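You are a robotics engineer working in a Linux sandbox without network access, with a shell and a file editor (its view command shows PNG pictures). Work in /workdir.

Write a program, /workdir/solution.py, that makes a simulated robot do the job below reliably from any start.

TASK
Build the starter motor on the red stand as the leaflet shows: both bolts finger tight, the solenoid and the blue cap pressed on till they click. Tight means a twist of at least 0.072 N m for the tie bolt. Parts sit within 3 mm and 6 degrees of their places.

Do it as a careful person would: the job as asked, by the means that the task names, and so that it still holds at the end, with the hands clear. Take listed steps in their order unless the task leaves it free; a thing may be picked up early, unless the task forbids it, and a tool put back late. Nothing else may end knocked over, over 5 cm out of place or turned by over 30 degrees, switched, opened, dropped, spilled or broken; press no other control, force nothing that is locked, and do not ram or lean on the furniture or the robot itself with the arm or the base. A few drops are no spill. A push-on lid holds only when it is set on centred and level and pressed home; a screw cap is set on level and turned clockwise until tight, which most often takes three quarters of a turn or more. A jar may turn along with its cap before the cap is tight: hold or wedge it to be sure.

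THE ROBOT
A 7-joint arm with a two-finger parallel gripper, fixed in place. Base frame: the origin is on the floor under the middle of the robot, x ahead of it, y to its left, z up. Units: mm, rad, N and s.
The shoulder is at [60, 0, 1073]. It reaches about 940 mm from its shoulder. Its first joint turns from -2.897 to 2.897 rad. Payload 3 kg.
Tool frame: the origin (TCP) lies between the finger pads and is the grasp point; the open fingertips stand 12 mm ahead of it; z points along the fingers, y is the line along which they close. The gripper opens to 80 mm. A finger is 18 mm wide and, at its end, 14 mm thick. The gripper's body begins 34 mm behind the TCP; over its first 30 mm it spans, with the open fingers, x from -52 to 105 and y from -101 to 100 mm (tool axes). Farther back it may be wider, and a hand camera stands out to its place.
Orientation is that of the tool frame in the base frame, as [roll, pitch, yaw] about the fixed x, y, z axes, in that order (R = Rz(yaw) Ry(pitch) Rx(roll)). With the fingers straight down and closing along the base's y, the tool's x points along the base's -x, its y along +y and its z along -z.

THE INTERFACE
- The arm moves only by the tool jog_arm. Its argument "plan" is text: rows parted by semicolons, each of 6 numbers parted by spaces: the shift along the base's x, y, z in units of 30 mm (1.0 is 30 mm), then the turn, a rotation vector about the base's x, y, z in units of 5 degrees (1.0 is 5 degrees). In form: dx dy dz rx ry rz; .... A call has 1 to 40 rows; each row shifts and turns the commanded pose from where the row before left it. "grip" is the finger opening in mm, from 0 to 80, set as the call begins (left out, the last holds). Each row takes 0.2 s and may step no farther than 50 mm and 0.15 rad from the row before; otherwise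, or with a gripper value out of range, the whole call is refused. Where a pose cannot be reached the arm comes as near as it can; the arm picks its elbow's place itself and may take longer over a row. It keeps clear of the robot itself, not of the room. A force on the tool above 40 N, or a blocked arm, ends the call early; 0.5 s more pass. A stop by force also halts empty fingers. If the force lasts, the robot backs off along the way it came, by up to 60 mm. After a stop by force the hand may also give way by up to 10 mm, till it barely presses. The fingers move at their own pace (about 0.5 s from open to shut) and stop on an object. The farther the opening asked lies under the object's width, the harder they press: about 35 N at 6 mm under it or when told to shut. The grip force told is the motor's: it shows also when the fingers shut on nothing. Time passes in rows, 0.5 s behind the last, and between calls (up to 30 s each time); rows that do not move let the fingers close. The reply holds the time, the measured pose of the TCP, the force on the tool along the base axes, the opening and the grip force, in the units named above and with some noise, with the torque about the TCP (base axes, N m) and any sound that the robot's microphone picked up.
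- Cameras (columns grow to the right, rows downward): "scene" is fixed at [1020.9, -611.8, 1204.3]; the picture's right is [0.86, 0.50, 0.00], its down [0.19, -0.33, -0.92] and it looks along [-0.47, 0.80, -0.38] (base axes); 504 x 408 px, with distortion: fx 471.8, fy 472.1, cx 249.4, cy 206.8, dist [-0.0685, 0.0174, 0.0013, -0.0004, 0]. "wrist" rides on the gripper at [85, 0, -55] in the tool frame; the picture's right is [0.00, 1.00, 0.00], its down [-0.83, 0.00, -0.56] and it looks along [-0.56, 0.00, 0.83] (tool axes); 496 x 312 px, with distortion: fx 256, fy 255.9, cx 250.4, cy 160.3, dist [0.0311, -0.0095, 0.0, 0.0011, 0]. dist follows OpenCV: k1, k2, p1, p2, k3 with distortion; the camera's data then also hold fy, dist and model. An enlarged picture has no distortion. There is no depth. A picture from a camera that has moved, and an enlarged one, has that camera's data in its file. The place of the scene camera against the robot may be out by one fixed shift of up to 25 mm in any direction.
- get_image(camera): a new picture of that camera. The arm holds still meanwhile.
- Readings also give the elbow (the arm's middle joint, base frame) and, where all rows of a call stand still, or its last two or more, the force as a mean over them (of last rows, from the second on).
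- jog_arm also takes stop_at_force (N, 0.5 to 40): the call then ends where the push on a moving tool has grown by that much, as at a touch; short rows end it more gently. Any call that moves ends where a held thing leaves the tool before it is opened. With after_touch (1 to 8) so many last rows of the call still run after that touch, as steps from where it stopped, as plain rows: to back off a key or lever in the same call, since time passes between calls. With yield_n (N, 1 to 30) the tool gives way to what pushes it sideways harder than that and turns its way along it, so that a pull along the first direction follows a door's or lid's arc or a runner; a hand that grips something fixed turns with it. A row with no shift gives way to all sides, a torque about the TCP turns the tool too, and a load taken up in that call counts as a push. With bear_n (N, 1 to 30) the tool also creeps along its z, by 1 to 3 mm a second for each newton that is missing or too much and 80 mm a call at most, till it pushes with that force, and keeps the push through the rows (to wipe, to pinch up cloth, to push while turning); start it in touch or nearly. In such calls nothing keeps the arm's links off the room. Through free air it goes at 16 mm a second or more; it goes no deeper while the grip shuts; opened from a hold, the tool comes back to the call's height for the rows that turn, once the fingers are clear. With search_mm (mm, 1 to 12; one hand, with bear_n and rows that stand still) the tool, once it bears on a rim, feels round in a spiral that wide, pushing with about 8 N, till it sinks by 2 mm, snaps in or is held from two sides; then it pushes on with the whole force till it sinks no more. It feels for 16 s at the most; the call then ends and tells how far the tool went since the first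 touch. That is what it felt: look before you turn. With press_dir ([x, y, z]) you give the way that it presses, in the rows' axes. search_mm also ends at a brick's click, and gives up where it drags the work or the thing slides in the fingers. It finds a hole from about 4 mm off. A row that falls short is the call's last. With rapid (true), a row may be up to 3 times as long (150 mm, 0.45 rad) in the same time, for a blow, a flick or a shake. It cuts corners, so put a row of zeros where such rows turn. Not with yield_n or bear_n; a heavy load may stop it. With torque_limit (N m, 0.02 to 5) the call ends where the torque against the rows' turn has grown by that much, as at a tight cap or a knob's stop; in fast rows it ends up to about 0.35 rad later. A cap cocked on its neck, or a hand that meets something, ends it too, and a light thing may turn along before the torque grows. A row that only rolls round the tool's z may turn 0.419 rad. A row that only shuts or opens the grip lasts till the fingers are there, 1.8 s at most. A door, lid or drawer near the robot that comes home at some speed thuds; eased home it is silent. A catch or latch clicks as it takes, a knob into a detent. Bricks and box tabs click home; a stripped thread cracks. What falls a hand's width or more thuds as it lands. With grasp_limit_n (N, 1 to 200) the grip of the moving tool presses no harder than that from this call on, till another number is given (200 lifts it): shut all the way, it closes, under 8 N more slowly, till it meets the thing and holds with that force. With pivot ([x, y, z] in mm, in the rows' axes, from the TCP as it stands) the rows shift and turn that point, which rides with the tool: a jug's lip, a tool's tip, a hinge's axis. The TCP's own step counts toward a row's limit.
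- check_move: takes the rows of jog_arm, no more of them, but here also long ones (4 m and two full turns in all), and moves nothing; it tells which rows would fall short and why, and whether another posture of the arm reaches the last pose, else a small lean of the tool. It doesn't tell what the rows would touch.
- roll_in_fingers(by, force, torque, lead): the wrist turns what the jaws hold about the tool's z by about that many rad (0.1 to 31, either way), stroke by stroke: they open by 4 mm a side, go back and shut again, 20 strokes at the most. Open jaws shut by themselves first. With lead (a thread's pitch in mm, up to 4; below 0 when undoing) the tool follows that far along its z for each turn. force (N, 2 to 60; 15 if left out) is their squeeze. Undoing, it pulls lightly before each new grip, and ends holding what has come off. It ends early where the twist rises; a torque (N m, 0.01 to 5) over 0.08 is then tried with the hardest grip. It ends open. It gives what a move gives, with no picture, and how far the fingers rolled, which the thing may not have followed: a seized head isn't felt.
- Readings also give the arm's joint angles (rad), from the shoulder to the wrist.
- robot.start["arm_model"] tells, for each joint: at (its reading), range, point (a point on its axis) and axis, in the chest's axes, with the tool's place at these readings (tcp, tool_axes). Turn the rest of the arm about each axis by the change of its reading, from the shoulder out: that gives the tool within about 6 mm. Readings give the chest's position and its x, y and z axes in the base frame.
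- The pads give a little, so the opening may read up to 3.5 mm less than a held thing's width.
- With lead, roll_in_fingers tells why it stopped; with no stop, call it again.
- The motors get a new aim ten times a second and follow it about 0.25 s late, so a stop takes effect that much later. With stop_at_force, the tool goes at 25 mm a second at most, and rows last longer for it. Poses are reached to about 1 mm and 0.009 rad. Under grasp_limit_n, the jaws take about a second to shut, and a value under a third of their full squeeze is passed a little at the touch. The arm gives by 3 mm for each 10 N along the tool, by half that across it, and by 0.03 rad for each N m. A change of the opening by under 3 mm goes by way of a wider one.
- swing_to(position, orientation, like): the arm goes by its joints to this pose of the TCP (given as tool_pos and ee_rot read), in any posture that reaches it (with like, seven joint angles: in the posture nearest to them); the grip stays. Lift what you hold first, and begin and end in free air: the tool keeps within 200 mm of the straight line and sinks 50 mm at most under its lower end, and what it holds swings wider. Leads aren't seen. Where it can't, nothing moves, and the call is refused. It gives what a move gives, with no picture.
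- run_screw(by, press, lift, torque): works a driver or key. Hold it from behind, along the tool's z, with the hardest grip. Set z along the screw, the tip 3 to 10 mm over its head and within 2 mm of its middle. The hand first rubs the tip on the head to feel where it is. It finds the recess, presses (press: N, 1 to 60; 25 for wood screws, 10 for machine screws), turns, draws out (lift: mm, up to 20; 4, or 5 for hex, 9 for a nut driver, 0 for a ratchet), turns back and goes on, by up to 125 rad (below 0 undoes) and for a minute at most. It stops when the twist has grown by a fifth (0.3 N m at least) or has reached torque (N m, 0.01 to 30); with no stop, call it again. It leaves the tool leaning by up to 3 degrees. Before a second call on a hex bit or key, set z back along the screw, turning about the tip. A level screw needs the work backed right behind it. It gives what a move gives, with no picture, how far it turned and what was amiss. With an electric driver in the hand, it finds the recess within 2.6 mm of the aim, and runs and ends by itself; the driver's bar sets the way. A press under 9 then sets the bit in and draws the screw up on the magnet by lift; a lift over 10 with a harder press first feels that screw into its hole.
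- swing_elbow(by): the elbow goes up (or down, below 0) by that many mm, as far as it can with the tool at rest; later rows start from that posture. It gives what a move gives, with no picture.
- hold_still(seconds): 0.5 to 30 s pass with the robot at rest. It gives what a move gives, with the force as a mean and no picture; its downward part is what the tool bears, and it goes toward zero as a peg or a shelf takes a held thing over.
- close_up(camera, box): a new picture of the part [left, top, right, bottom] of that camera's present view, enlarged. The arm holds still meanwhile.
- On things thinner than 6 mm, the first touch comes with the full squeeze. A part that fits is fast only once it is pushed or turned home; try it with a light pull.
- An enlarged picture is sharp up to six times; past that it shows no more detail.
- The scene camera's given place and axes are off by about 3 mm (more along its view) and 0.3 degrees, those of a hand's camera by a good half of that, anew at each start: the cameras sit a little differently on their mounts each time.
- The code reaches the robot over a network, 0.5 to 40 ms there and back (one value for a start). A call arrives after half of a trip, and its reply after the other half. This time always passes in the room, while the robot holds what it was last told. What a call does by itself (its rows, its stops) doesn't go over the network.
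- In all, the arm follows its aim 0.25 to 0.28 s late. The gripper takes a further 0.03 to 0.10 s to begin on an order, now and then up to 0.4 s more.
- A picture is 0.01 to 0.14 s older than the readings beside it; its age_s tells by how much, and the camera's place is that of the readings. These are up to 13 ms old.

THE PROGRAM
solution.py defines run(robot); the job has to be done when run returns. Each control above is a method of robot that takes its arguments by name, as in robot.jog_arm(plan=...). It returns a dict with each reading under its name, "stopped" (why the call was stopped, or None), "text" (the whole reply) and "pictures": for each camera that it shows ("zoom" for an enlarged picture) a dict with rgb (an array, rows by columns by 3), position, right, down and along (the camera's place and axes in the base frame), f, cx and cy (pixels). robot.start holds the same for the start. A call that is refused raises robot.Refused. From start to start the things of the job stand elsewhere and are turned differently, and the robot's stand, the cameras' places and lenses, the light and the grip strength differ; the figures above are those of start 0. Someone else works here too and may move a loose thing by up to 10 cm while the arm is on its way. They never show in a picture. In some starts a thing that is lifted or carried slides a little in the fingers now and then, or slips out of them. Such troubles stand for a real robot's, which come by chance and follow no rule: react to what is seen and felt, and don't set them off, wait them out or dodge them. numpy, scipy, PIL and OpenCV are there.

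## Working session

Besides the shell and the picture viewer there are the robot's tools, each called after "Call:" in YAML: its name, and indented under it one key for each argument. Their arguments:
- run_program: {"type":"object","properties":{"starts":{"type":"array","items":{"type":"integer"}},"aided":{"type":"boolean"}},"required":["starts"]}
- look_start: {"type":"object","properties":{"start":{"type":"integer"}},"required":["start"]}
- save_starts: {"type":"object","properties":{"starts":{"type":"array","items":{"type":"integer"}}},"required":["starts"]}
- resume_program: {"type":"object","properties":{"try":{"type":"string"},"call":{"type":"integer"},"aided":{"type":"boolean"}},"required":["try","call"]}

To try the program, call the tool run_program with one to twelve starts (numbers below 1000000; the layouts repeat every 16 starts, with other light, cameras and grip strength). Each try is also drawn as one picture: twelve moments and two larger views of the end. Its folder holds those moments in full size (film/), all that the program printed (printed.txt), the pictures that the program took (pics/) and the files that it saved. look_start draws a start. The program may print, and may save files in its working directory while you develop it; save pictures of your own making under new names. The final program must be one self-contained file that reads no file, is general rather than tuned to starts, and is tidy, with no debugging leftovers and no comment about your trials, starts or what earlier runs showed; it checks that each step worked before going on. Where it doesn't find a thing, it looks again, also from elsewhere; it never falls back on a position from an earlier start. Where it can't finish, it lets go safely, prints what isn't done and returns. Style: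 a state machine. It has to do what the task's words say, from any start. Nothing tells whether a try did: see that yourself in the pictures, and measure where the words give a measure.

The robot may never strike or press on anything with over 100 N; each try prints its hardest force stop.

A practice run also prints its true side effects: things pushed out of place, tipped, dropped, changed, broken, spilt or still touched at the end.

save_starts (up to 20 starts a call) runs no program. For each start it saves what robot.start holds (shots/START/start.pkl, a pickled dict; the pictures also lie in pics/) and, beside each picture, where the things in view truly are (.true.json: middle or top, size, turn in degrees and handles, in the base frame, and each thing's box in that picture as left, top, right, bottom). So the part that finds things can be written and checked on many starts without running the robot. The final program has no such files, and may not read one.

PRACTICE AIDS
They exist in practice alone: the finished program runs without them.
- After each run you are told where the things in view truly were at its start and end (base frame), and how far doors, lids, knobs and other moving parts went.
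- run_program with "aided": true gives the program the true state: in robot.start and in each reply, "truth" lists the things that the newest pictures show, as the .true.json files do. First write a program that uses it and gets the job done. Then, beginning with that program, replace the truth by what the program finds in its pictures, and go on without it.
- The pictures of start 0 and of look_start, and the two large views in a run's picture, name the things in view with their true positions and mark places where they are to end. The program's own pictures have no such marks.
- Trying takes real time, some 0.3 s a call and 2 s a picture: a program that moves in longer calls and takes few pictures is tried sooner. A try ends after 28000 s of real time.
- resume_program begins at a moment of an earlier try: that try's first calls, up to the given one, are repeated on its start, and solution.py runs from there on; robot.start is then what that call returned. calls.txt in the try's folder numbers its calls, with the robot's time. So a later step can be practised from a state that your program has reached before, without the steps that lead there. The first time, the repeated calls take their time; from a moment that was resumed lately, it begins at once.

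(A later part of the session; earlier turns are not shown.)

```bash
cd /workdir; cat src/f_plan.py
```

```text
# ---------------------------------------------------------------------------- planning

# The hand's body, the box on its back, the camera, the camera's stalk, the wrist, its handle and its plug.
HAND_POINTS = box_points([box(-19, 19, -101, 101, -100, -34), box(-25, 25, -85, 85, -100, -38),
                          box(-52, -21, -19, 19, -100, -56), box(74, 118, -16, 16, -95, -52),
                          box(21, 74, -7, 7, -105, -72), box(-45, 45, -35, 25, -200, -105),
                          box(-35, 35, -92, 45, -170, -105), box(-20, 20, 0, 105, -125, -100)], 9)
FOREARM_POINTS = np.array([
    *[(x, y, z) for x, z, _ in circle(52, 0) for y in range(-50, 131, 20)],
    *[(x, y, z) for x in range(20, 300, 20) for y in np.linspace(-55, 135 - x / 4, 9) for z in (-55, 55)]])
AWKWARD = 30    # an errand's cost above which a detour is worth a thought


@cache
def finger_points(opening):
    return box_points(finger_boxes(opening), 4)


def arm_points(hand):
    return np.vstack([apply(hand, HAND_POINTS), apply(posture(hand)[0], FOREARM_POINTS)])


def headroom(relief, hand, points, margin):
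    """How far the hand could sink before the arm, or these points in its frame, come too near to a thing."""
    return min(relief.gap(apply(hand, np.vstack([points, HAND_POINTS])), margin).min(),
               relief.gap(apply(posture(hand)[0], FOREARM_POINTS), 50).min() + 30)


def lean_cost(lean):
    return lean / 16 + (lean / 35) ** 2


def finger_cost(relief, hand, opening):
    return relief.nearness(apply(hand, finger_points(opening)), 0, 5) / 2


def arm_cost(relief, hand):
    """How awkward this pose of the hand is; infinite if it is out of reach or touches something."""
    if lean_of(hand) < 100:
        return np.inf
    for points in (HAND_POINTS[::23], HAND_POINTS):
        body = apply(hand, points)
        cost = 2 * relief.nearness(body, 2, 16)
        if cost == np.inf or body[:, 2].min() < relief.floor + 4 or norm(apply(hand, (0, 0, -207)) - SHOULDER) > 805:
            return np.inf
    wrist, room = posture(hand)
    cost += 2 * relief.nearness(apply(wrist, FOREARM_POINTS), 7, 50) if room > 0 else np.inf
    aside = heading_of(hand) - bearing_of(hand[:3, 3])
    bend = np.degrees(np.arctan2(wrist[:3, 2] @ hand[:3, 2], -wrist[:3, 0] @ hand[:3, 2]))
    cost += max(0, 15 - bend) / 2   # a straight wrist may flip over
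    return cost + max(0, 25 - room) ** 2 / 100 + lean_cost(180 - lean_of(hand)) + ((aside - 20) / 80) ** 2


@dataclass
class Grip:
    cost: float
    band: Band
    hand: np.ndarray    # its pose in the part's frame


@cache
def grips_on(kind, standing):
    """The ways in which the fingers can hold a part, closing along its y."""
    found = []
    offsets = (0, -3, 3, -5, 5) if standing else (0, -3, 3, -5, 5, -6, 6, -7, 7, -8, 8)
    for band in kind.bands[:1 if standing else None]:
        for tilt, share, offset in itertools.product(range(-150, 151, 5), (0, 0.5, 1), offsets):
            corner = 9 * abs(turn('y', tilt)[0]).sum()
            height = band.low + share * (band.high - band.low - 4) + corner
            hand = shift(offset, 0, height) @ attitude(0, tilt) @ shift(z=-PAD_MIDDLE)
            axis = apply(inv(hand), [(0, 0, z) for z in np.arange(band.low, band.high, 0.5)])
            contact = (abs(axis - (0, 0, PAD_MIDDLE)) < 9).all(1).sum() / 2
            around = apply(hand, np.vstack([HAND_POINTS, finger_points(band.width + 1)]))
            if contact >= 3 and kind.distance(around) > 0:
                x, _, z = inv(hand)[:3, 3] - CAMERA_PLACE
                foot_in_view = abs(np.degrees(np.arctan2(-x, z)) - CAMERA_SQUINT) < 30
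                cost = 20 / contact + 2 * share + tilt % 2 + abs(offset) * (3 if standing else 0.33) + 8 * (not foot_in_view)
                found.append(Grip(cost, band, hand))
    return found


def skews_for(part):
    """The ways in which the hand may be askew as it shuts on a part, each with its cost."""
    rolls = (0, -6, 6, -12, 12) if part.stands and not part.kind.rests_at else (0,)
    asides = (0, -24, 24) if part.stands and part.kind.height < 15 else (0,)
    return [(abs(roll) + abs(aside) / 3, shift(y=aside) @ turn('x', roll)) for roll in rolls for aside in asides]


@dataclass
class Errand:
    """A plan to take a part and to set it down or, with no band to grip, to rake it along."""
    cost: float = np.inf
    part: Thing = None
    band: Band = None
    grip: np.ndarray = None     # the hand's pose in the part's frame
    skew: np.ndarray = None     # from there, the hand's pose as it takes the part
    opening: float = 0          # of the fingers as they come down
    place: np.ndarray = None    # the part's pose at the end
    final: bool = False         # whether that is on the motor
    anyhow: bool = False        # whether the part is just grabbed, and may turn as the fingers shut
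    drags: bool = False         # whether a stroke bears on top of the part, or pushes it from behind


def cheapest(errands):
    return min(errands, key=lambda errand: errand.cost)


def plan_errand(relief, part, places, final=False):
    """The grip that serves best both for taking a part and for setting it at one of the places."""
    kind, known = part.kind, {}

    def placing_cost(hand, band):
        key = band.width, *hand.round(2).flat
        if key not in known:
            hand = shift(z=band.drop * final) @ hand
            known[key] = arm_cost(relief, hand) + finger_cost(relief, hand, band.width + 6) + final * (band.drop / 7) ** 2
        return known[key]

    if lean_of(part.pose) > 172:
        headings = [(0, heading) for heading in range(45, 405, 90 if kind is BRUSHES else 45)]
    elif not part.stands:
        headings = [(abs(roll) / 4, part.uphill + side + roll) for side in (0, 180) for roll in (0, -10, 10, -25, 25)]
    elif kind.flats:
        headings = [(0, flat + side) for flat in kind.flats for side in (-90, 90)]
    else:
        headings = [(4 * bool(heading % 15), heading) for heading in range(0, 360, 5)]
    options = []
    for grip, (odd, heading) in itertools.product(grips_on(kind, part.stands), headings):
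        hand = turn('z', heading) @ grip.hand
        if (lean := 180 - lean_of(part.pose @ hand)) < 62:
            options.append((grip.cost + odd + lean_cost(lean), grip.cost + odd, grip.band, hand))
    options.sort(key=itemgetter(0))

    def askew(extra, skew):
        return ((least + extra, cost + extra, band, hand, skew) for least, cost, band, hand in options)

    best = Errand()
    for least, cost, band, hand, skew in heapq.merge(*itertools.starmap(askew, skews_for(part)), key=itemgetter(0)):
        if 2 * least > best.cost:
            break
        taking = part.pose @ hand @ skew
        cost += 20 * sum(norm(rotation_between(taking, balked)) < 0.2 for balked in part.balked)
        if (cost := cost + arm_cost(relief, taking)) < best.cost:
            width = band.width + 2 * abs(skew[1, 3])
            cost, opening = min((cost + finger_cost(relief, taking, width + play) + 12 / play, min(width + play, 80))
                                for play in (14, 6))
            for place in places if cost < best.cost else ():
                if (total := cost + placing_cost(place @ hand, band)) < best.cost:
                    best = Errand(total, part, band, hand, skew, opening, place, final)
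    return best


def plan_fitting(bench, part, step):
    seat = bench.stand @ shift(*step.seat) @ shift(z=step.proud)
    seats = [seat @ turn('z', yaw) for yaw in range(0, 360, step.kind.period if step.kind.keyed else 15)]
    return plan_errand(bench.relief(part), part, seats, final=True)


def parking_attitudes(part):
    """How a part may be put down, the best first: its pose over the origin and the ways it may face."""
    kind, lean = part.kind, lean_of(part.pose)
    lying = min(kind.rests, key=lambda rest: abs(lean_of(rest) - 80))
    if lean < 40 or lean < 120 and kind not in (CARRIER, ARMATURE, BOLT):
        yield np.eye(4), range(0, 360, 30)
    if lean > 8 and kind.height > kind.radius:
        yield lying, (120, 135, 150)
        yield lying, range(0, 360, 45)
    if lean > 120:      # let go at a slant, it tips over by itself
        for slant, height in ((95, 0), (95, 15)) if kind is CARRIER else ((70, 20), (62, 45)):
            sunk = Thing(kind, turn('y', slant)).skin()[:, 2].min()
            yield shift(z=height - sunk) @ turn('y', slant), range(0, 360, 45)


def plan_parking(bench, part):
    """An errand that leaves a part where, and so that, it is easier to take."""
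    relief, spots, best = bench.relief(part), bench.free_spots(part, 3), Errand()
    if part.kind is ARMATURE and lean_of(part.pose) < 40:
        spots = [apply(bench.block, (*SPARE_HOLE, ARMATURE.rests_at))]
    spins = range(0, 360, 45) if lean_of(part.pose) > 172 else (part.uphill,)
    for rest, yaws in parking_attitudes(part):
        places = [shift(*spot) @ turn('z', bearing_of(spot) + yaw) @ rest @ turn('z', 180 - spin)
                  for spot, yaw, spin in itertools.product(spots, yaws, spins) if norm((spot - part.middle)[:2]) > 20]
        best = cheapest([best, plan_errand(relief, part, places)])
        if best.cost < AWKWARD or part.stands:
            break
    return replace(best, cost=best.cost + AWKWARD - 5 + 15 * part.parked)


def pinches(part):
    """The ways in which the pads can pinch a part as it lies: cost, width, attitude and shift of the hand."""
    flesh = apply(part.pose, part.kind.flesh[::1 + len(part.kind.flesh) // 6000])
    for heading, tilt, roll in itertools.product(range(0, 360, 15), range(-45, 46, 15), (0, -12, 12)):
        frame = shift(*flesh.mean(0)) @ attitude(heading, tilt) @ turn('x', roll)
        x, y, z = apply(inv(frame), flesh).T
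        sides = np.full((101, 101, 2), -99.0)   # how far the part reaches to either pad, in cells of 2 mm
        np.maximum.at(sides, tuple((np.array([x, z]) / 2 + 50.5).astype(int)), np.c_[y, -y])
        sides = cv2.dilate(sides, np.ones((9, 9)))
        widths = sides.sum(2)
        tapers = widths - cv2.erode(widths, cv2.getStructuringElement(cv2.MORPH_CROSS, (5, 5)))
        for i, j in np.argwhere((2 < widths) & (widths < 72) & (tapers < 2.5)):
            x, y, z = 2 * i - 100, sides[i, j, 0] - widths[i, j] / 2, 2 * j - 100
            if i % 2 == 0:
                cost = 3 * tapers[i, j] + np.hypot(x, y) / 2 + abs(z) / 4 + abs(roll) / 2 + abs(tilt) / 15
                yield cost, round(widths[i, j]) + 1, frame, (x, y, z - PAD_MIDDLE)


def plan_grab(bench, part):
    """An errand that takes a part out of a tight spot as it lies, by whatever the fingers can get around."""
    relief, best = bench.relief(part), Errand()
    lying = shift(*-part.middle[:2], -part.skin()[:, 2].min()) @ part.pose
    lying = turn('z', -np.degrees(np.arctan2(lying[1, 2], lying[0, 2]))) @ lying
    places = [(abs(yaw) / 20, shift(*spot) @ turn('z', bearing_of(spot) + 135 + yaw) @ lying)
              for spot in bench.free_spots(part, 2) for yaw in range(-180, 180, 30)]
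    for cost, width, frame, offset in sorted(pinches(part), key=itemgetter(0)):
        if 2 * cost > best.cost:
            break
        hand = frame @ shift(*offset)
        for opening in (min(width + play, 80) for play in (26, 16, 8)):
            total = cost + finger_cost(relief, hand, opening) + 20 / (opening - width)
            if total < best.cost and (total := total + arm_cost(relief, hand)) < best.cost:
                around = apply(hand, np.vstack([HAND_POINTS[::3], finger_points(opening)]))
                if part.kind.distance(apply(inv(part.pose), np.linspace(around, around + (0, 0, 40), 9))) > 1:
                    grip = inv(part.pose) @ hand
                    best = cheapest([best, *(
                        Errand(total + turned + arm_cost(relief, place @ grip), part, Band(width, 0, 0), grip,
                               np.eye(4), opening, place, anyhow=True) for turned, place in places)])
    return replace(best, cost=best.cost + AWKWARD + 10 + 30 * part.parked)


def plan_stroke(bench, part):
    """A stroke of the shut fingertips that brings a part farther into the open."""
    relief, with_part, skin = bench.relief(part), bench.relief(), part.skin()
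    floor, lies = skin[:, 2].min(), 45 < lean_of(part.pose) < 120
    frame = turn('z', np.degrees(np.arctan2(part.pose[1, 2], part.pose[0, 2])))
    attitudes = [attitude(heading, tilt) @ turn('x', roll) for heading, tilt, roll in
                 itertools.product(range(0, 360, 15), (0, -15, 15, -30, 30, -45), (0, -10, 10))]
    best = Errand()
    for angle in (0, 20, 90, 160, 180, 200, 270, 340) if lies else range(0, 360, 30):
        direction, drags = (frame @ turn('z', angle))[:3, 0], lies and angle % 180 != 90
        lengths = itertools.takewhile(lambda length: relief.gap(skin + length * direction, 0).min() > -3,
                                      range(20, 170, 10))
        cost, length = min(((bench.crowding(relief, part.middle + length * direction) + length / 20, length)
                            for length in lengths), default=(np.inf, 0))
        if cost > bench.crowding(relief, part.middle):
            continue
        if drags:
            spots = apply(part.pose, [(0, 0, share * part.kind.height) for share in (0.2, 0.5, 0.8)])
            spots = [spot - (0, 0, with_part.gap(spot, 0) - 2) for spot in spots if (spot - part.middle) @ direction > -1]
        else:
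            behind = part.middle + (((skin - part.middle) @ direction).min() - 19) * direction
            spots = [np.r_[behind[:2], floor + height] for height in (2, 8, 16) if floor + height < part.top - 2]
        for spot, hand in itertools.product(spots, attitudes):
            tips = apply(hand, finger_points(0))
            hand = shift(*spot - tips[tips[:, 2] < tips[:, 2].min() + 1].mean(0)) @ hand
            total = cost + with_part.nearness(apply(hand, finger_points(0)), 0, 1) / 10
            for share in np.linspace(0, 1, 5):
                if total < best.cost:
                    on_way = shift(*share * length * direction) @ hand
                    total += (arm_cost(relief, on_way) + finger_cost(relief, on_way, 0)) / 15
            if total < best.cost:
                best = Errand(total, part, grip=inv(part.pose) @ hand, skew=np.eye(4),
                              place=shift(*length * direction) @ part.pose, drags=drags)
    return best


def plan_moving(bench, parts, step):
    """The errand that fits one of the parts or, where that is awkward, parks it."""
    errands = [plan_fitting(bench, part, step) for part in parts]
    if cheapest(errands).cost > AWKWARD:
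        errands += [plan_parking(bench, part) for part in parts]
    if cheapest(errands).cost > 2 * AWKWARD:
        errands += [plan_grab(bench, part) for part in parts if not part.stands]
    return cheapest(errands)


def plan_step(bench, step):
    """The next errand of a step. It may be to clear another part out of the way."""
    parts = [thing for thing in bench.loose if thing.kind is step.kind]
    errand, cleared = plan_moving(bench, parts, step), copy.copy(bench)
    if errand.cost > 2 * AWKWARD:
        others = [thing for thing in bench.loose if thing.kind not in (BOLT, step.kind) and thing.top > parts[0].middle[2]
                  and norm((thing.middle - parts[0].middle)[:2]) < 50 + thing.top - bench.height]
        for group in (*itertools.combinations(others, 1), others) if others else ():
            cleared.loose = [thing for thing in bench.loose if thing not in group]
            if plan_moving(cleared, parts, step).cost < errand.cost - AWKWARD:
                if (clearing := cheapest(plan_parking(bench, other) for other in group)).part:
                    return clearing
    return errand if errand.part else cheapest(plan_stroke(bench, part) for part in parts)


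def walled_in(bench):
    """The loose parts that the motor, once it has grown, would keep the arm from."""
    later = copy.copy(bench)
    later.loose, later.fitted = list(bench.loose), list(bench.fitted)
    for step in LEAFLET[len(bench.fitted):]:
        for part in [thing for thing in later.loose if thing.kind is step.kind]:
            behind = apply(inv(bench.stand), part.middle)[1] > 0 and not part.kind.rests_at
            if behind and len(later.fitted) > 7 and plan_fitting(later, part, step).cost > AWKWARD:
                yield part
            later.loose.remove(part)
        later.fitted.append(Thing(step.kind, bench.stand @ shift(*step.seat)))


def plan_view(bench, thing, heading, distance):
    """A pose of the hand, as near to this heading as may be, from which the camera sees a thing."""
    relief, target = bench.relief(), thing.neck[:3, 3] if thing.stands else thing.middle
    rim = circle(0.6 * thing.kind.radius, thing.top + 1) + (*target[:2], 0)
    options = sorted((abs(aside) / 30 + abs(slant - 22) / 10 + farther / 25, aside, slant, farther)
                     for aside in range(-180, 180, 20) for slant in range(-18, 53, 10) for farther in (0, 50, 110, 180))
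    best = np.inf, None
    for cost, aside, slant, farther in options:
        if cost > best[0]:
            break
        view = viewpoint(target, heading + aside, slant, distance + farther)
        if reach_left(view) > 8 and headroom(relief, view, finger_points(80), 12) > 5:
            rays = np.linspace(rim, apply(view, CAMERA_PLACE), 80)
            cost += 12 * (relief.gap(rays, 0) < 0).any(0).mean()
            best = min(best, (cost, view), key=lambda option: option[0])
    return best[1]


def at_height(pose, z):
    return shift(z=z - pose[2, 3]) @ pose


def lowest_heights(relief, track, points, margin):
    """For each pose of the hand: the TCP's least height at which the arm and these points keep the margin."""
    return np.array([hand[2, 3] - headroom(relief, hand, points, margin) for hand in track])


def high_route(bench, start, goal):
    """The corners of a way for the empty hand: up, over everything, and down."""
    points = np.vstack([finger_points(0), finger_points(80)])[::5]
    level = lowest_heights(bench.relief(), [start, *rows_along((start, goal), 10)], points, 12).max() + 8
    if norm((goal - start)[:2, 3]) > 90:
        level = max(level, bench.height + 130)
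    return [at_height(end, level) for end in (start, goal) if end[2, 3] < level] + [goal]


def low_route(bench, start, goal, part, held):
    """The rows of a way to above the goal on which a carried part, should it fall, comes to least harm."""
    relief, load = bench.relief(part), Thing(part.kind, held).skin()
    points = np.vstack([finger_points(part.kind.bands[0].width)[::5], load])
    first, way = coordinates(start), coordinates(goal) - coordinates(start)
    across = np.r_[way[1], -way[0], 0, 0, 0, 0] / max(norm(way[:2]), 150)
    routes = []
    for aside, share in [(0, 0.5), *itertools.product((-160, -100, -50, 50, 100, 160), (0.15, 0.5, 0.9))]:
        track = [start, *rows_along((start, hand_at(first + share * way + aside * across), goal), 10)]
        heights = ndimage.maximum_filter1d(lowest_heights(relief, track, points, 7), 5) + 9
        heights[-1] = max(heights[-1], goal[2, 3])
        hurdles, count = ndimage.label([relief.height_at(apply(hand, load), 12).max() > 0.5 for hand in track])
        for hurdle in range(1, count + 1):
            heights[hurdles == hurdle] = heights[hurdles == hurdle].max()
        route = [at_height(hand, z) for hand, z in zip(track, heights)]
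        strays = (min(apply(inv(bench.stand), hand[:3, 3])[1] for hand in route[len(route) // 4:]) < -190
                  or min(map(reach_left, route[::3])) < -2)
        routes.append((strays, (heights - start[2, 3] + 25 + 150 * (hurdles > 0)).sum(), route))
    route = min(routes, key=lambda option: option[:2])[2]
    return [row for leg in ((start, route[0]), route) for row in rows_along(leg, 22)]
```

```bash
cd /workdir; cat src/d_arm.py
```

```text
# ---------------------------------------------------------------------------- the arm

SHOULDER = np.array([60.0, 0.0, 1073.0])
FINGERS_DOWN = np.diag([-1.0, 1.0, -1.0, 1.0])
CAMERA_PLACE = np.array([85.0, 0.0, -55.0])
CAMERA_SQUINT = 34.3    # between the fingers and the hand camera's axis
SETTLING_ROWS = 3
PAD_MIDDLE = 3          # ahead of the TCP


def attitude(heading, tilt=0.0):
    """The hand with its camera facing the heading and its fingers tilted that way from plumb."""
    return turn('z', heading) @ turn('y', -tilt) @ FINGERS_DOWN


def bearing_of(point):
    return np.degrees(np.arctan2(point[1] - SHOULDER[1], point[0] - SHOULDER[0]))


def coordinates(hand):
    """The hand's place, its lean as a level rotation vector, and its heading.

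    The heading is counted so that the last joint's stop is never crossed.
    """
    x, y, z = hand[:3, 2]
    lean = np.array([y, -x, 0]) * np.arctan2(np.hypot(x, y), -z) / (np.hypot(x, y) + 1e-12)
    middle = bearing_of(hand[:3, 3]) + 45
    heading = yaw_of(twist(np.r_[0, 0, 0, -lean]) @ hand @ FINGERS_DOWN)
    return np.r_[hand[:3, 3], np.degrees(lean[:2]), middle + wrap(heading - middle)]


def hand_at(place):
    return twist(np.r_[place[:3], np.radians(place[3:5]), 0]) @ attitude(place[5])


def heading_of(hand):
    return coordinates(hand)[5]


def posture(hand):
    """The likeliest posture of the arm at this pose of the hand.

    Returns the frame of the wrist joint (x up the forearm, y to its left), and the room
    that is left to the nearest limit, in mm or degrees; below 0 the pose is out of reach.
    """
    across, along = hand[:3, 1], hand[:3, 2]
    last = bearing_of(hand[:3, 3]) - heading_of(hand) + np.arange(-90, 91, 3)
    left = np.outer(np.cos(np.radians(last)), across) + np.outer(np.sin(np.radians(last)), hand[:3, 0])
    offset = np.cross(left, along)
    wrist = apply(hand, (0, 0, -207)) + 88 * offset
    span, home = norm(SHOULDER - wrist, axis=1), unit(SHOULDER - wrist)
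    up = unit((0, 0, 1) - home * home[:, 2:])
    side = np.cross(home, up)
    angle = np.arccos(np.clip((span ** 2 + 393 ** 2 - 327 ** 2) / (2 * span * 393), -1, 1)) + 0.21
    on_home, on_up, on_side = ((left * axis).sum(1) for axis in (home, up, side))
    sine = -on_home / np.tan(angle) / np.hypot(on_up, on_side)
    swivel = np.arcsin(np.clip(sine, -1, 1)) - np.arctan2(on_up, on_side)
    elbow = up * np.cos(swivel)[:, None] + side * np.sin(swivel)[:, None]
    forearm = home * np.cos(angle)[:, None] + elbow * np.sin(angle)[:, None]
    roll = np.degrees(np.arccos(np.clip((np.cross(home, elbow) * left).sum(1), -1, 1)))
    bend = np.degrees(np.arctan2((forearm * offset).sum(1), -forearm @ along))
    room = np.min([716 - span, span - 230, 50 - abs(np.degrees(swivel)), 140 - roll, bend + 26, 170 - bend,
                   last + 198, 108 - last, 100 * (1 - abs(sine))], 0)
    best = np.argmin(20 * np.degrees(swivel) ** 2 + roll ** 2 + 1000 * np.maximum(3 - room, 0))
    frame = shift(*wrist[best])
    frame[:3, :3] = np.column_stack([forearm[best], left[best], np.cross(forearm[best], left[best])])
    return frame, room[best]


def reach_left(hand):
    return posture(hand)[1]


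def finger_boxes(opening):
    inner = opening / 2
    return [box(-half, half, inner + near, inner + far, back, front, yaw)
            for half, near, far, back, front in ((9, 0, 14.5, -7, 12), (10.5, 7, 21, -16, -7),
                                                 (10.5, 12, 27, -34, -16))
            for yaw in (0, 180)]


def rows_along(corners, step):
    """Poses along the lines through the corners, eased at both ends if the steps are long."""
    places = np.array([coordinates(corner) for corner in corners])
    ways = np.diff(places, axis=0)
    rows = np.maximum(norm(ways[:, :3], axis=1) / step, (norm(ways[:, 3:5], axis=1) + abs(ways[:, 5])) / 6.5)
    marks = np.r_[0, np.cumsum(rows + 1e-6)]
    count = int(marks[-1]) + 1
    speeds = np.r_[0.3, 0.7, np.ones(count - 1), 0.7, 0.3] if step > 10 and count > 1 else np.ones(count)
    return [hand_at(place) for place in interp1d(marks / marks[-1], places, axis=0)(
        np.minimum(np.cumsum(speeds) / speeds.sum(), 1))]


def stepped(pose, row):
    """The pose after a shift along the base axes and a turn about them."""
    result = twist(row) @ pose
    result[:3, 3] = pose[:3, 3] + row[:3]
    return result


def row_between(start, end):
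    return np.r_[end[:3, 3] - start[:3, 3], rotation_between(start, end)]


def nearest_on_path(poses, pose):
    between = [stepped(start, share * row_between(start, end))
               for start, end in itertools.pairwise(poses) for share in np.linspace(0, 1, 11)]
    return min(between, key=lambda other: norm(row_between(other, pose) * (1, 1, 1, 50, 50, 50)))


class Arm:
    """Moves the hand. It keeps track of the pose aimed at, which the arm meets only roughly."""

    def __init__(self, robot):
        self.robot = robot
        self.aim, self.samples, self.sounds = None, 0, ''
        self.note(robot.hold_still(seconds=0.5), disturbed=True)

    def note(self, reply, path=(), disturbed=False):
        self.reply = reply
        roll, pitch, yaw = np.degrees(reply['ee_rot'])
        self.pose = shift(*reply['tool_pos']) @ turn('z', yaw) @ turn('y', pitch) @ turn('x', roll)
        self.force = np.array(reply['ft_force'])
        self.opening, self.joints = reply['gripper_width'], np.degrees(reply['joint angles'])
        self.sounds += f' {reply.get("heard") or ""}'.rstrip()
        self.stopped = reply['stopped']
        if path and not self.stopped and norm((self.pose - self.aim)[:3, 3]) > 15:
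            self.stopped = 'the hand did not get there'
        if self.stopped and "row's line" in reply['text'] and path:
            self.aim = nearest_on_path(path, self.pose)
        elif disturbed or self.stopped:
            self.aim, self.samples = self.pose.copy(), int(norm(self.force) < 3)
        elif norm(self.force) < 5:
            self.samples = min(self.samples + 1, 12)
            self.aim = stepped(self.aim, row_between(self.aim, self.pose) / self.samples)
        return self.stopped

    def follow(self, poses, **options):
        """Runs through the poses, a row each. Returns why it stopped early, if it did."""
        for first in range(0, len(poses), 40):
            path = [self.aim, *poses[first:first + 40]]
            rows = [row_between(*pair) / np.repeat((30, np.radians(5)), 3) for pair in itertools.pairwise(path)]
            plan = '; '.join(' '.join(f'{value:.5f}' for value in row) for row in rows)
            self.aim = path[-1]
            if self.note(self.robot.jog_arm(plan=plan, **options), path):
                break
        return self.stopped

    def move(self, *goals, step=35.0, **options):
        legs = [rows_along(ends, step) for ends in itertools.pairwise((self.aim, *goals))]
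        return self.follow(sum(legs, []) + [goals[-1]] * SETTLING_ROWS, **options)

    def align(self, goal, within=0.55):
        """Goes to a near goal and corrects what the readings show to be missing sideways."""
        for _ in range(4):
            if self.move(goal):
                break
            miss = self.pose[:2, 3] - goal[:2, 3]
            if norm(miss) < within:
                break
            self.aim = shift(*(0.6 * miss)) @ goal
        return self.stopped

    def rise(self, by, step=35.0, **options):
        return self.move(shift(z=by) @ self.aim, step=step, **options)

    def grip(self, opening, **options):
        self.follow([self.aim] * 2, grip=float(np.clip(opening, 0, 80)), **options)

    def roll_to(self, angle):
        """Rolls the hand till the last joint is at this angle."""
        way = angle - self.joints[6]
        self.follow([self.aim @ turn('z', part) for part in np.linspace(0, way, 2 + int(abs(way) / 8))])

    def raise_elbow(self):
        """Brings the elbow back over the arm, if it has strayed to one side."""
        side = unit(np.cross(posture(self.pose)[0][:3, 3] - SHOULDER, (0, 0, 1)))
        if abs((self.reply['elbow'] - SHOULDER) @ side) > 40:
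            self.note(self.robot.swing_elbow(by=200), disturbed=True)

    def is_twisted(self):
        return lean_of(self.pose) > 140 and (abs(self.joints[2]) > 75 or abs(self.joints[4]) > 100)

    def straighten(self, goal):
        """Swings to the goal in a plain posture. The hand has to be well clear of everything."""
        plain = np.radians([bearing_of(goal[:3, 3]), 0, 0, 130, 0, 50, 0])
        orientation = Rotation.from_matrix(goal[:3, :3]).as_euler('xyz')
        self.note(self.robot.swing_to(position=goal[:3, 3].tolist(), orientation=orientation.tolist(),
                                      like=plain.tolist()), disturbed=True)


class HandCamera:
    def __init__(self, robot, arm):
        self.robot, self.arm = robot, arm
        self.whole = Picture(robot.get_image(camera='wrist')['pictures']['wrist'])
        self.on_hand = inv(arm.pose) @ self.whole.told
        self.mount = np.eye(4)

    def shoot(self, points, most=6.0):
        """An enlarged picture that just holds the points, as far as they are in view."""
        size = np.array(self.whole.rgb.shape[1::-1], float)
        in_camera = apply(inv(self.arm.pose @ self.on_hand @ self.mount), np.reshape(points, (-1, 3)))
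        pixels = np.clip(self.whole.pixels(in_camera), 0, size)
        most = min(most, 8 * max(in_camera[:, 2].mean(), 50) / self.whole.f)
        extent = size * np.clip((np.ptp(pixels, axis=0) / size).max() * 1.03, 1 / most, 0.98)
        corner = np.clip((pixels.min(0) + pixels.max(0) - extent) / 2, 0, size - extent)
        reply = self.robot.close_up(camera='wrist', box=[round(v) for v in (*corner, *(corner + extent))])
        fingers = (finger_boxes(self.arm.opening), self.arm.pose)
        return Picture(reply['pictures']['zoom'], self.mount, [fingers])


def viewpoint(target, heading, slant, distance, off_axis=8):
    """The hand's pose from which the camera sees the target at this slant from plumb."""
    hand = attitude(heading, slant + off_axis - CAMERA_SQUINT)
    eye = np.asarray(target) - attitude(heading, slant)[:3, 2] * distance
    return shift(*(eye - apply(hand, CAMERA_PLACE))) @ hand
```

```bash
cd /workdir; cat src/c_vision.py
```

```text
# ---------------------------------------------------------------------------- pictures

def sample(image, pixels):
    flat = pixels.reshape(-1, 2).astype(np.float32)
    padded = np.vstack([flat, np.zeros((1024 - len(flat) % 1024, 2), np.float32)])
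    values = cv2.remap(image, padded.reshape(-1, 1024, 2), None, cv2.INTER_LINEAR,
                       borderMode=cv2.BORDER_REPLICATE)
    return values.reshape(len(padded), -1)[:len(flat)].reshape(pixels.shape[:-1] + image.shape[2:])


def peaks(image, count, apart):
    """The values and pixels of an image's highest peaks."""
    image, found = image.copy(), []
    for _ in range(count):
        _, value, _, pixel = cv2.minMaxLoc(image)
        found.append((value, pixel))
        cv2.circle(image, pixel, apart, -1, -1)
    return found


def edge_field(tones):
    """Per pixel: the edge's strength (0 to 1) times the cos and sin of twice its normal's angle."""
    gx = cv2.Sobel(tones, cv2.CV_32F, 1, 0, scale=1 / 8)
    gy = cv2.Sobel(tones, cv2.CV_32F, 0, 1, scale=1 / 8)
    mean = np.full(3, 1 / 3, np.float32)
    cos, sin = (gx * gx - gy * gy) @ mean, (2 * gx * gy) @ mean
    return np.dstack([cos, sin]) / (np.hypot(cos, sin)[..., None] + 0.02 ** 2)


def doubled(directions):
    """The cos and sin of twice the angles of these unit vectors."""
    x, y = np.moveaxis(directions, -1, 0)
    return np.stack([x * x - y * y, 2 * x * y], -1)


COMPASS = circle(1, 0)[::2, :2].T   # eight directions of an edge, doubled


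class Picture:
    """An enlarged picture with its camera's pose; mount corrects that pose."""

    def __init__(self, data, mount=np.eye(4), screens=()):
        self.rgb, self.f = data['rgb'], data['f']
        self.middle = np.array([data['cx'], data['cy']])
        self.told = shift(*data['position'])
        axes = np.column_stack([data['right'], data['down'], data['along']])
        self.told[:3, :3] = Rotation.from_matrix(axes).as_matrix()
        self.pose = self.told @ mount
        self.screens = list(screens)

    @property
    def eye(self):
        return self.pose[:3, 3]

    def pixels(self, in_camera):
        return self.middle + self.f * in_camera[..., :2] / np.maximum(in_camera[..., 2:], 1)

    def project(self, points):
        return self.pixels(apply(inv(self.pose), points))

    def on_level(self, pixels, z):
        """Where the pixels' rays meet the level plane at height z."""
        flat = (np.asarray(pixels, float) - self.middle) / self.f
        rays = flat @ self.pose[:3, :2].T + self.pose[:3, 2]
        return self.eye + rays * (z - self.eye[2]) / np.minimum(rays[..., 2:], -0.05)

    def holds(self, pixels, margin=3):
        limit = np.array(self.rgb.shape[1::-1]) - 1 - margin
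        return ((pixels > margin) & (pixels < limit)).all(-1)

    @property
    def scale(self):
        """Pixels per mm on the bench."""
        return self.f / (self.eye[2] - BENCH_HEIGHT)

    def scale_at(self, points):
        return self.f / np.maximum((points - self.eye) @ self.pose[:3, 2], 1)

    @cached_property
    def tones(self):
        """Logarithmic colours, in which an edge is as plain in the shade as in the light."""
        return np.log(cv2.GaussianBlur(self.rgb.astype(np.float32), (0, 0), 0.9) + 25)

    @cached_property
    def edges(self):
        return edge_field(self.tones)

    @property
    def hues(self):
        """Per pixel: how much redder than green it is, and how much greener than blue."""
        return self.tones[..., :2] - self.tones[..., 1:]

    def mask(self, shapes):
        """The pixels that show the convex hulls of these sets of points."""
        mask = np.zeros(self.rgb.shape[:2], np.uint8)
        for points in shapes:
            if (self.scale_at(points) < self.f).all():
                cv2.fillConvexPoly(mask, cv2.convexHull(self.project(points).astype(np.int32)), 1)
        return mask

    def keep_new_edges(self, earlier, level, known):
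        """Wipes out the edges that an earlier picture from here shows too, and those of known shapes."""
        pixels = np.dstack(np.indices(self.rgb.shape[:2])[::-1])
        there = earlier.project(self.on_level(pixels, level))
        new, old = (np.sqrt(strength / (1 - strength))
                    for strength in (norm(self.edges, axis=2), sample(norm(earlier.edges, axis=2), there)))
        old[(self.mask(known) > 0) | ~earlier.holds(there)] = 100
        gain = new - cv2.dilate(old, np.ones((5, 5)))
        self.edges = self.edges * np.clip(1.5 * gain - 0.4, 0, 1)[..., None]

    def wipe_known_edges(self):
        """Wipes out the edges of the things that are known to be in view."""
        known = np.zeros((*self.rgb.shape[:2], 8), np.uint8)
        for solids, pose in self.screens:
            _, pixels, normals = self.outline(solids, pose, 1)
            columns, rows = pixels.round().astype(int).T
            known[rows, columns] |= doubled(normals) @ COMPASS > 0.6
        known = cv2.dilate(known, np.ones((3 + 2 * int(self.scale),) * 2))
        self.edges = self.edges * (1 - np.take_along_axis(known, (self.edges @ COMPASS).argmax(2)[..., None], 2))

    def outline(self, solids, pose, gap, whole=False):
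        """The points of a thing's edges, their pixels and normals; if whole, also those out of sight."""
        back = inv(pose)
        screens = [(others, back @ where) for others, where in self.screens if not whole]
        points, directions = outline(solids, apply(back, self.eye), gap, screens)
        pixels = self.project(apply(pose, points))
        along = self.project(apply(pose, points + 0.1 * directions)) - pixels
        lengths = norm(along, axis=1) + 1e-9
        normals = along[:, ::-1] * (1, -1) / lengths[:, None]
        shares = lengths / (0.1 * self.scale_at(apply(pose, points)).max(initial=0.1))
        keep = (np.diff(np.floor(np.cumsum(shares)), prepend=0) > 0) & (self.holds(pixels) | whole)
        return points[keep], pixels[keep], normals[keep]

    def agreement(self, pixels, normals, blur=0):
        """How well the picture's edges run across the normals at these pixels (-1 to 1)."""
        edges = cv2.GaussianBlur(self.edges, (0, 0), blur) if blur else self.edges
        return (sample(edges, pixels) * doubled(normals)).sum(-1)

    def nearest_edges(self, pixels, normals, reach):
        """The way along each normal to the likeliest edge (pixels), and that edge's weight."""
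        steps = np.arange(-np.ceil(reach) - 2.5, np.ceil(reach) + 3)
        tones = sample(self.tones, pixels[:, None] + normals[:, None] * steps[:, None])
        slope = np.sqrt((np.diff(tones, axis=1) ** 2).mean(2))
        before, here, after = slope[:, :-2], slope[:, 1:-1], slope[:, 2:]
        offsets = steps[1:-2] + 0.5
        merit = np.sqrt(here) * ((here >= before) & (here > after)) * np.exp(-(offsets / reach) ** 2)
        best = np.arange(len(pixels)), merit.argmax(1)
        before, here, after = before[best], here[best], after[best]
        fraction = 0.5 * (after - before) / np.maximum(2 * here - before - after, 1e-6)
        weights = here ** 2 / (here ** 2 + 0.025 ** 2) * (merit[best] > 0)
        return offsets[best[1]] + np.clip(fraction, -1, 1), weights


def edge_equations(picture, solids, pose, reach, gap):
    """Normal equations for the twist of a thing, in its own frame, that lays it on the edges."""
    points, pixels, normals = picture.outline(solids, pose, gap)
    if len(points) < 10:
        return np.zeros((6, 6)), np.zeros(6)
    scale = picture.scale_at(apply(pose, points)).mean()
    reach = max(reach * scale, 1.2)
    offsets, weights = picture.nearest_edges(pixels, normals, reach)
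    weights = weights / (1 + (offsets / (0.7 * reach)) ** 2) ** 2
    nudges = np.diag([1e-2] * 3 + [1e-4] * 3)
    rates = np.column_stack([
        ((picture.project(apply(pose @ twist(nudge), points)) - pixels) * normals).sum(1) / nudge.sum()
        for nudge in nudges])
    return rates.T @ (rates * weights[:, None]) / 20, rates.T @ (offsets * weights) / 20


def fit(pictures, solids, pose, freedom, gap=0.8, reaches=(1.2, 0.8, 0.5, 0.35, 0.25), about=None):
    """Refines a pose. freedom: how far it may be off, as a twist in the frame about, or its own."""
    stiffness = 1 / (np.array(freedom, float) ** 2 + 1e-12)
    link = np.eye(6) if about is None else twist_map(inv(pose) @ about)
    moved = np.zeros(6)
    for reach in reaches:
        a, b = map(sum, zip(*(edge_equations(picture, solids, pose, reach, gap) for picture in pictures)))
        step = np.linalg.solve(link.T @ a @ link + np.diag(stiffness), link.T @ b - stiffness * moved)
        moved += step
        pose = pose @ twist(link @ step)
    return pose


def likeness(pictures, solids, pose, gap=0.8):
    """The share of a thing's outline that the pictures show at this pose."""
    marks = np.concatenate([p.agreement(*p.outline(solids, pose, gap)[1:]) for p in pictures])
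    return marks.sum() / (len(marks) + 10)


def least_likeness(pictures, solids, pose):
    """The likeness of the edges in the direction that shows worst, which no straight edge can feign."""
    shares, counts = [], []
    for picture in pictures:
        _, pixels, normals = picture.outline(solids, pose, 0.8)
        lacking = max(0.4 * len(picture.outline(solids, pose, 0.8, whole=True)[0]) - len(pixels), 10)
        shown = normals.T * picture.agreement(pixels, normals) @ normals
        shares.append(linalg.eigvalsh(shown, normals.T @ normals + lacking / 2 * np.eye(2))[0])
        counts.append(len(pixels) + 10)
    return np.average(shares, weights=counts)


LEVEL = np.eye(3)[:2]


def best_shift(pictures, solids, pose, span, axes=LEVEL, gap=1.5):
    """The best pose on a grid of shifts along two axes, and before it its score."""
    steps = np.linspace(-span, span, max(21, int(span)) if span > 3 else 9 if span else 1)
    shifts = np.array(list(itertools.product(steps, steps))) @ axes
    total, count = np.zeros(len(shifts)), 10
    for picture in pictures:
        points, _, normals = picture.outline(solids, pose, gap)
        blur = picture.scale_at(pose[:3, 3]) * span / len(steps)
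        pixels = picture.project(apply(pose, points) + shifts[:, None])
        total, count = total + picture.agreement(pixels, normals, blur).sum(1), count + len(points)
    return total.max() / count, shift(*shifts[total.argmax()]) @ pose


def best_of(scored):
    return max(scored, key=lambda option: option[0])


def search(pictures, solids, pose, span, yaws=(0,), axes=LEVEL, gap=1.5):
    """The best pose on a grid of shifts and of turns about the thing's own axis."""
    return best_of(best_shift(pictures, solids, pose @ turn('z', yaw), span, axes, gap) for yaw in yaws)[1]


def find_near(pictures, kind, pose, span, gap=0.8):
    """The part of this kind that stands within span of the pose, however it is turned."""
    yaws = kind.yaws
    angular = kind.period and not kind.keyed and gap < 1
    body = kind.solids[:1] if kind.keyed else kind.solids[:2]
    pose = search(pictures, body, pose, span, yaws[::2] if angular else (0,), gap=2 * gap)
    if span > 5:
        pose = search(pictures, body, pose, span / 5, gap=2 * gap)
    if kind.keyed or angular:
        pose = search(pictures[:2], kind.solids, pose, 0.6 * (gap < 1), yaws[::1 + (gap > 1)], gap=3 * gap)
    pose = fit(pictures, kind.solids, pose, (2, 2, 0, 0, 0, kind.spin), gap, (0.7, 0.4, 0.25))
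    return Thing(kind, pose, likeness(pictures, kind.solids, pose, gap))


def refit(pictures, kind, pose, span=1.6):
    """The part of this kind that stands about as the pose says."""
    yaws = np.arange(-12, 13, 2) if kind.keyed else kind.yaws
    part = Thing(kind, search(pictures, kind.solids, pose, span, yaws))
    lean = 0.01 * (kind is not BOLT_HEAD)
    part.pose = fit(pictures, kind.solids, part.pose, (1, 1, 1, lean, lean, kind.spin), about=part.neck)
    part.score = likeness(pictures, kind.solids, part.pose)
    return part


def likeliest(things):
    return max(things, key=lambda thing: thing.score)


class Matcher:
    """Tells how well a picture shows an outline, to within some slack, at many places at once."""
    BORDER = 120

    def __init__(self, picture, slack):
        self.picture, self.slack, self.cell = picture, slack, picture.scale * slack / 1.5
        shown = np.maximum(2 * picture.edges @ COMPASS - norm(picture.edges, axis=2, keepdims=True), 0) ** 2
        shown = cv2.dilate(shown.astype(np.float32), np.ones((round(1.5 * self.cell) | 1,) * 2))
        shown = cv2.resize(cv2.GaussianBlur(shown, (0, 0), 0.7 * self.cell), None, fx=1 / self.cell, fy=1 / self.cell)
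        self.size = np.array(shown.shape[1::-1])
        self.shown = np.pad(np.moveaxis(shown, 2, 0), [(0,), (self.BORDER,), (self.BORDER,)])

    def scores(self, solids, attitudes, places):
        """For each attitude of the solids: their scores at all the places."""
        picture, centre = self.picture, places.mean(0)
        cells = np.clip((picture.project(places) + 0.5) / self.cell - 0.5, -20, self.size + 20)
        first = np.floor(cells.min(0)).astype(int)
        windows = sliding_window_view(self.shown, (cells - first).max(0).astype(int)[::-1] + 2, (1, 2))
        for attitude in attitudes:
            _, pixels, normals = picture.outline(solids, shift(*centre) @ attitude, max(self.slack, 1.2), whole=True)
            corners = ((pixels - picture.project(centre)) / self.cell).round().astype(int) + first + self.BORDER
            columns, rows = np.clip(corners, 0, np.array(windows.shape[2:0:-1]) - 1).T
            yield sample(windows[(doubled(normals) @ COMPASS).argmax(1), rows, columns].sum(0), cells - first) / (len(rows) + 1)


def leanings(most, step):
    """Turns that lean an upright axis by up to so much, all round."""
    for lean in np.linspace(0, most, 2 * round(most / 2 / step) + 1):
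        for yaw in np.linspace(0, 360, max(1, round(360 * np.sin(np.radians(lean)) / step)), False):
            yield turn('z', yaw) @ turn('y', lean)


def cube(centre, span, gap):
    return centre + np.mgrid[-span:span:gap, -span:span:gap, -span:span:gap].reshape(3, -1).T


def best_matches(matchers, kind, turns, places):
    """For each turn of a part: the part with its middle at the place that suits best. The best come first."""
    attitudes = [turned @ shift(z=-kind.height / 2) for turned in turns]
    body, found = kind.solids[:1] if kind.keyed else kind.solids, []
    for attitude, *scores in zip(attitudes, *(matcher.scores(body, attitudes, places) for matcher in matchers)):
        found.append(Thing(kind, shift(*places[sum(scores).argmax()]) @ attitude, sum(scores).max()))
    return sorted(found, key=lambda thing: -thing.score)


def find_fallen(pictures, kind, places, possible):
    """The likeliest poses of a part that has its middle near one of the places, however it lies or leans."""
    step, rough, fine = np.clip(700 / kind.size, 9, 20), [], []
    matchers = [Matcher(picture, kind.slack) for picture in pictures]
    for thing in best_matches(matchers, kind, leanings(90 if kind.reversible else 180, step), places):
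        if len(rough) < 10 and possible(thing) and not any(
                norm(thing.middle - other.middle) < kind.size / 8 and lean_of(inv(other.pose) @ thing.pose) < 1.8 * step
                for other in rough):
            rough.append(thing)
    matchers = [Matcher(picture, kind.slack / 3) for picture in pictures]
    for thing in rough:
        turns = [shift(*-thing.pose[:3, 3]) @ thing.pose @ turned for turned in leanings(1.1 * step, step / 3.3)]
        near = cube(thing.middle, 1.7 * kind.slack, kind.slack / 4)
        fine += itertools.islice(filter(possible, best_matches(matchers, kind, turns, near)), 1)
    swing = min(0.15, 8 / kind.height)
    for thing in sorted(fine, key=lambda thing: -thing.score)[:4]:
        yaws = np.linspace(0, kind.period, 12 if kind.period else 1, False)
        pose = search(pictures, kind.solids, thing.pose, 1.5, yaws, gap=2)
        pose = fit(pictures, kind.solids, pose, (3, 3, 3, swing, swing, 2 * kind.spin), 1.2,
                   about=pose @ shift(z=kind.height / 2))
        yield Thing(kind, pose, least_likeness(pictures, kind.solids, pose))


def brass_spots(pictures, bench_hue):
    """Places at which two of the pictures show brass, no larger than a bolt's head."""
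    rays = []
    for picture in pictures:
        brass = np.clip((picture.hues - bench_hue) @ (-0.5, 1), 0, 0.4)
        size = 3.5 * picture.scale
        spots = cv2.GaussianBlur(brass, (0, 0), size) - 1.5 * cv2.GaussianBlur(brass, (0, 0), 3 * size)
        rays.append([(picture.eye, unit(picture.on_level(pixel, 0) - picture.eye))
                     for value, pixel in peaks(spots, 4, int(4 * size)) if value > 0.02])
    for first, second in itertools.combinations(rays, 2):
        for (eye, ray), (other_eye, other_ray) in itertools.product(first, second):
            near, far = np.linalg.lstsq(np.c_[ray, -other_ray], other_eye - eye, rcond=None)[0]
            ends = eye + near * ray, other_eye + far * other_ray
            if norm(ends[0] - ends[1]) < 6 and ends[0][2] > BENCH_HEIGHT - 10:
                yield np.mean(ends, 0)


def bolt_at(pictures, head, relief):
    """The bolt whose head is at this place, whichever way it points."""
    yaws, leans = np.radians(np.mgrid[0:360:1.5, 0:170:1.5])
    axes = np.dstack([np.cos(yaws) * np.sin(leans), np.sin(yaws) * np.sin(leans), np.cos(leans)])
    shafts, scores = head - axes[:, :, None] * np.arange(12, 142, 8)[:, None], 0
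    for picture in pictures:
        pixels = picture.project(shafts)
        normals = unit(pixels[:, :, -1:] - pixels[:, :, :1])[..., ::-1] * (1, -1)
        aside = normals * picture.scale_at(shafts)[..., None] * BOLT.solids[2].radius
        for side in (pixels - aside, pixels + aside):
            scores = scores + (picture.agreement(side, normals, picture.scale_at(head)) * picture.holds(side)).mean(2)
    borne = (relief.gap(shafts, 0).min(2) < 12) & (shafts[:, :, -1, 2] > relief.floor - 3)
    found = []
    for _, (lean, yaw) in peaks((scores + 1) * borne, 4, 3):
        frame = shift(*head) @ turn('z', 1.5 * yaw) @ turn('y', 1.5 * lean)
        pose = search(pictures, BOLT.solids, frame @ shift(z=-141), 1.5, BOLT.yaws[::3])
        pose = fit(pictures, BOLT.solids, pose, (1, 1, 1, 0.02, 0.02, 0.1), 1.2, (1.5, 1, 0.7, 0.4), frame)
        found.append(Thing(BOLT, pose, likeness(pictures, BOLT.solids, pose)))
    return likeliest(found)


def find_in_hand(pictures, part, hand):
    """The pose of a part in the fingers, in which it may have spun, slid down or swung."""
    kind, up, across = part.kind, np.array([0.0, 0.0, 1.0]), hand[:3, 1]
    yaws = np.arange(-12, 13, 3) if kind.period and kind is not CAN else (0,)
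    if kind is BOLT:
        yaws = np.arange(-30, 30, 6)
    spin = 0.03 * bool(kind.period)
    pose = search(pictures, kind.solids, shift(z=-5) @ part.pose, 7, yaws, np.array([up, 0.2 * across]))
    pose = fit(pictures, kind.solids, pose, (0.5, 0.5, 0.5, 0.01, 0.01, spin), about=shift(*hand[:3, 3]))
    found = [(likeness(pictures, kind.solids, pose), pose)]
    if found[0][0] < 0.42:
        swings = [best_shift(pictures, kind.solids, shift(z=-slid) @ hand @ turn('y', tilt) @ inv(hand) @ part.pose, 9,
                             np.array([up, 0.6 * np.cross(across, up)]))
                  for tilt in np.arange(-30, 30, min(4, 150 / kind.height)) for slid in (2, 19)]
        for _, pose in sorted(swings, key=lambda swing: -swing[0])[:4]:
            pose = search(pictures, kind.solids, pose, 0, yaws)
            pose = fit(pictures, kind.solids, pose, (1, 1, 1, 0.02, 0.04, 0.02), about=hand)
            found.append((likeness(pictures, kind.solids, pose) - 0.05 - 0.006 * lean_of(inv(part.pose) @ pose), pose))
    return best_of(found)[1]


def twist_map(pose):
    """The matrix that carries a small twist from a frame into the frame that pose is given in."""
    axes, origin = pose[:3, :3], pose[:3, 3]
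    return np.block([[axes, np.cross(origin, axes.T).T], [np.zeros((3, 3)), axes]])


def fit_mount(pictures, solids, pose):
    """Fits an upright thing together with the way in which the camera sits on the hand."""
    stiffness = 1 / np.array([20, 20, 20, 1e-6, 1e-6, 0.1, 3, 3, 3, 0.005, 0.005, 0.005]) ** 2
    moved = np.zeros(12)
    for span in (10, 3, 0, 0, 0):
        matrix, vector = np.diag(stiffness), -stiffness * moved
        for picture in pictures:
            own = pose
            if span:
                own = search([picture], solids, pose, span, axes=picture.pose[:3, :2].T, gap=3)
                own = fit([picture], solids, own, (3, 3, 3, 0, 0, 0.03), 2, (1.2, 0.7, 0.4))
            a, b = edge_equations(picture, solids, own, 0.3, 1.2)
            apart = inv(pose) @ own
            b = b + a @ np.r_[apart[:3, 3], rotation_between(np.eye(4), apart)]
            link = np.hstack([np.eye(6), -twist_map(inv(pose) @ picture.pose)])
            matrix, vector = matrix + link.T @ a @ link, vector + link.T @ b
        step = np.linalg.solve(matrix, vector)
        moved += step
        pose = pose @ twist(step[:6])
        for picture in pictures:
            picture.pose = picture.pose @ twist(step[6:])
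    return pose, inv(pictures[0].told) @ pictures[0].pose


class Chart:
    """A level grid of 1 mm cells on which pictures are laid."""

    def __init__(self, frame, x_range, y_range):
        self.frame = frame @ shift(x_range[0], y_range[0])
        self.size = np.array([np.ptp(x_range), np.ptp(y_range)])

    def lay(self, picture, image):
        """The image as it falls on the grid: the patch, its valid cells and its first cell."""
        height, width = image.shape[:2]
        corners = np.array([(0, 0), (width, 0), (width, height), (0, height)], float)
        cells = apply(inv(self.frame), picture.on_level(corners, self.frame[2, 3]))[:, :2]
        low, high = (np.clip(v, -150, self.size + 150).astype(int) for v in (cells.min(0), cells.max(0)))
        lens = np.array([[picture.f, 0, picture.middle[0]], [0, picture.f, picture.middle[1]], [0, 0, 1]])
        warp = lens @ (inv(picture.pose) @ self.frame @ shift(*low))[:3, [0, 1, 3]]
        patch, valid = (cv2.warpPerspective(source, warp, tuple(np.maximum(high - low, 8)), borderMode=border,
                                            flags=cv2.INTER_LINEAR | cv2.WARP_INVERSE_MAP)
                        for source, border in ((image, cv2.BORDER_REPLICATE),
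                                               (np.ones((height, width), np.float32), cv2.BORDER_CONSTANT)))
        return patch, valid, low

    def paste(self, patch, first, scale=1.0):
        return cv2.warpAffine(patch, np.c_[np.eye(2) * scale, first], tuple(self.size))

    def circle_scores(self, pictures, circle_sets):
        """For each set of circles (radius, height): how plainly it shows around each cell."""
        sums = np.zeros((len(circle_sets), 2, *self.size[::-1]), np.float32)
        for picture in pictures:
            tones, valid, low = self.lay(picture, picture.tones)
            edges = edge_field(tones) * valid[..., None]
            eye = apply(inv(self.frame), picture.eye)
            for (total, seen), circles in zip(sums, circle_sets):
                for radius, height in circles:
                    scale = 1 - height / eye[2]
                    half = int(radius / scale) + 3
                    spots = np.arange(-half, half + 1) + 1j * np.arange(-half, half + 1)[:, None]
                    ring = np.exp(-(abs(spots) - radius / scale) ** 2)
                    ring = ring / ring.sum() * np.exp(2j * np.angle(spots))
                    score = cv2.filter2D(edges[..., 0], -1, ring.real) + cv2.filter2D(edges[..., 1], -1, ring.imag)
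                    weight = cv2.blur(valid, ring.shape, borderType=cv2.BORDER_CONSTANT) ** 4
                    first = eye[:2] + (low - eye[:2]) * scale
                    total += self.paste(score * weight, first, scale)
                    seen += self.paste(weight, first, scale)
        return [total / (seen + 0.3 * len(circles)) for (total, seen), circles in zip(sums, circle_sets)]

    def peaks(self, score, count, apart=14):
        """The poses of the highest peaks, with their scores."""
        return [(value, self.frame @ shift(*cell)) for value, cell in peaks(score, count, apart)]


def red_patches(picture):
    """Places within reach, at the stand's height, where the picture shows red; the largest first."""
    redness = picture.hues @ (1, -1.2)
    mask = (redness > np.median(redness) + 0.25).astype(np.uint8)
    _, _, stats, middles = cv2.connectedComponentsWithStats(cv2.morphologyEx(mask, cv2.MORPH_CLOSE, np.ones((5, 5))))
    places = picture.on_level(middles[1:], BENCH_HEIGHT + 35)
    areas = stats[1:, cv2.CC_STAT_AREA] / picture.scale_at(places) ** 2
    return [places[i] for i in np.argsort(-areas)
            if 2000 < areas[i] < 35000 and 300 < norm((places[i] - SHOULDER)[:2]) < 820]
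```

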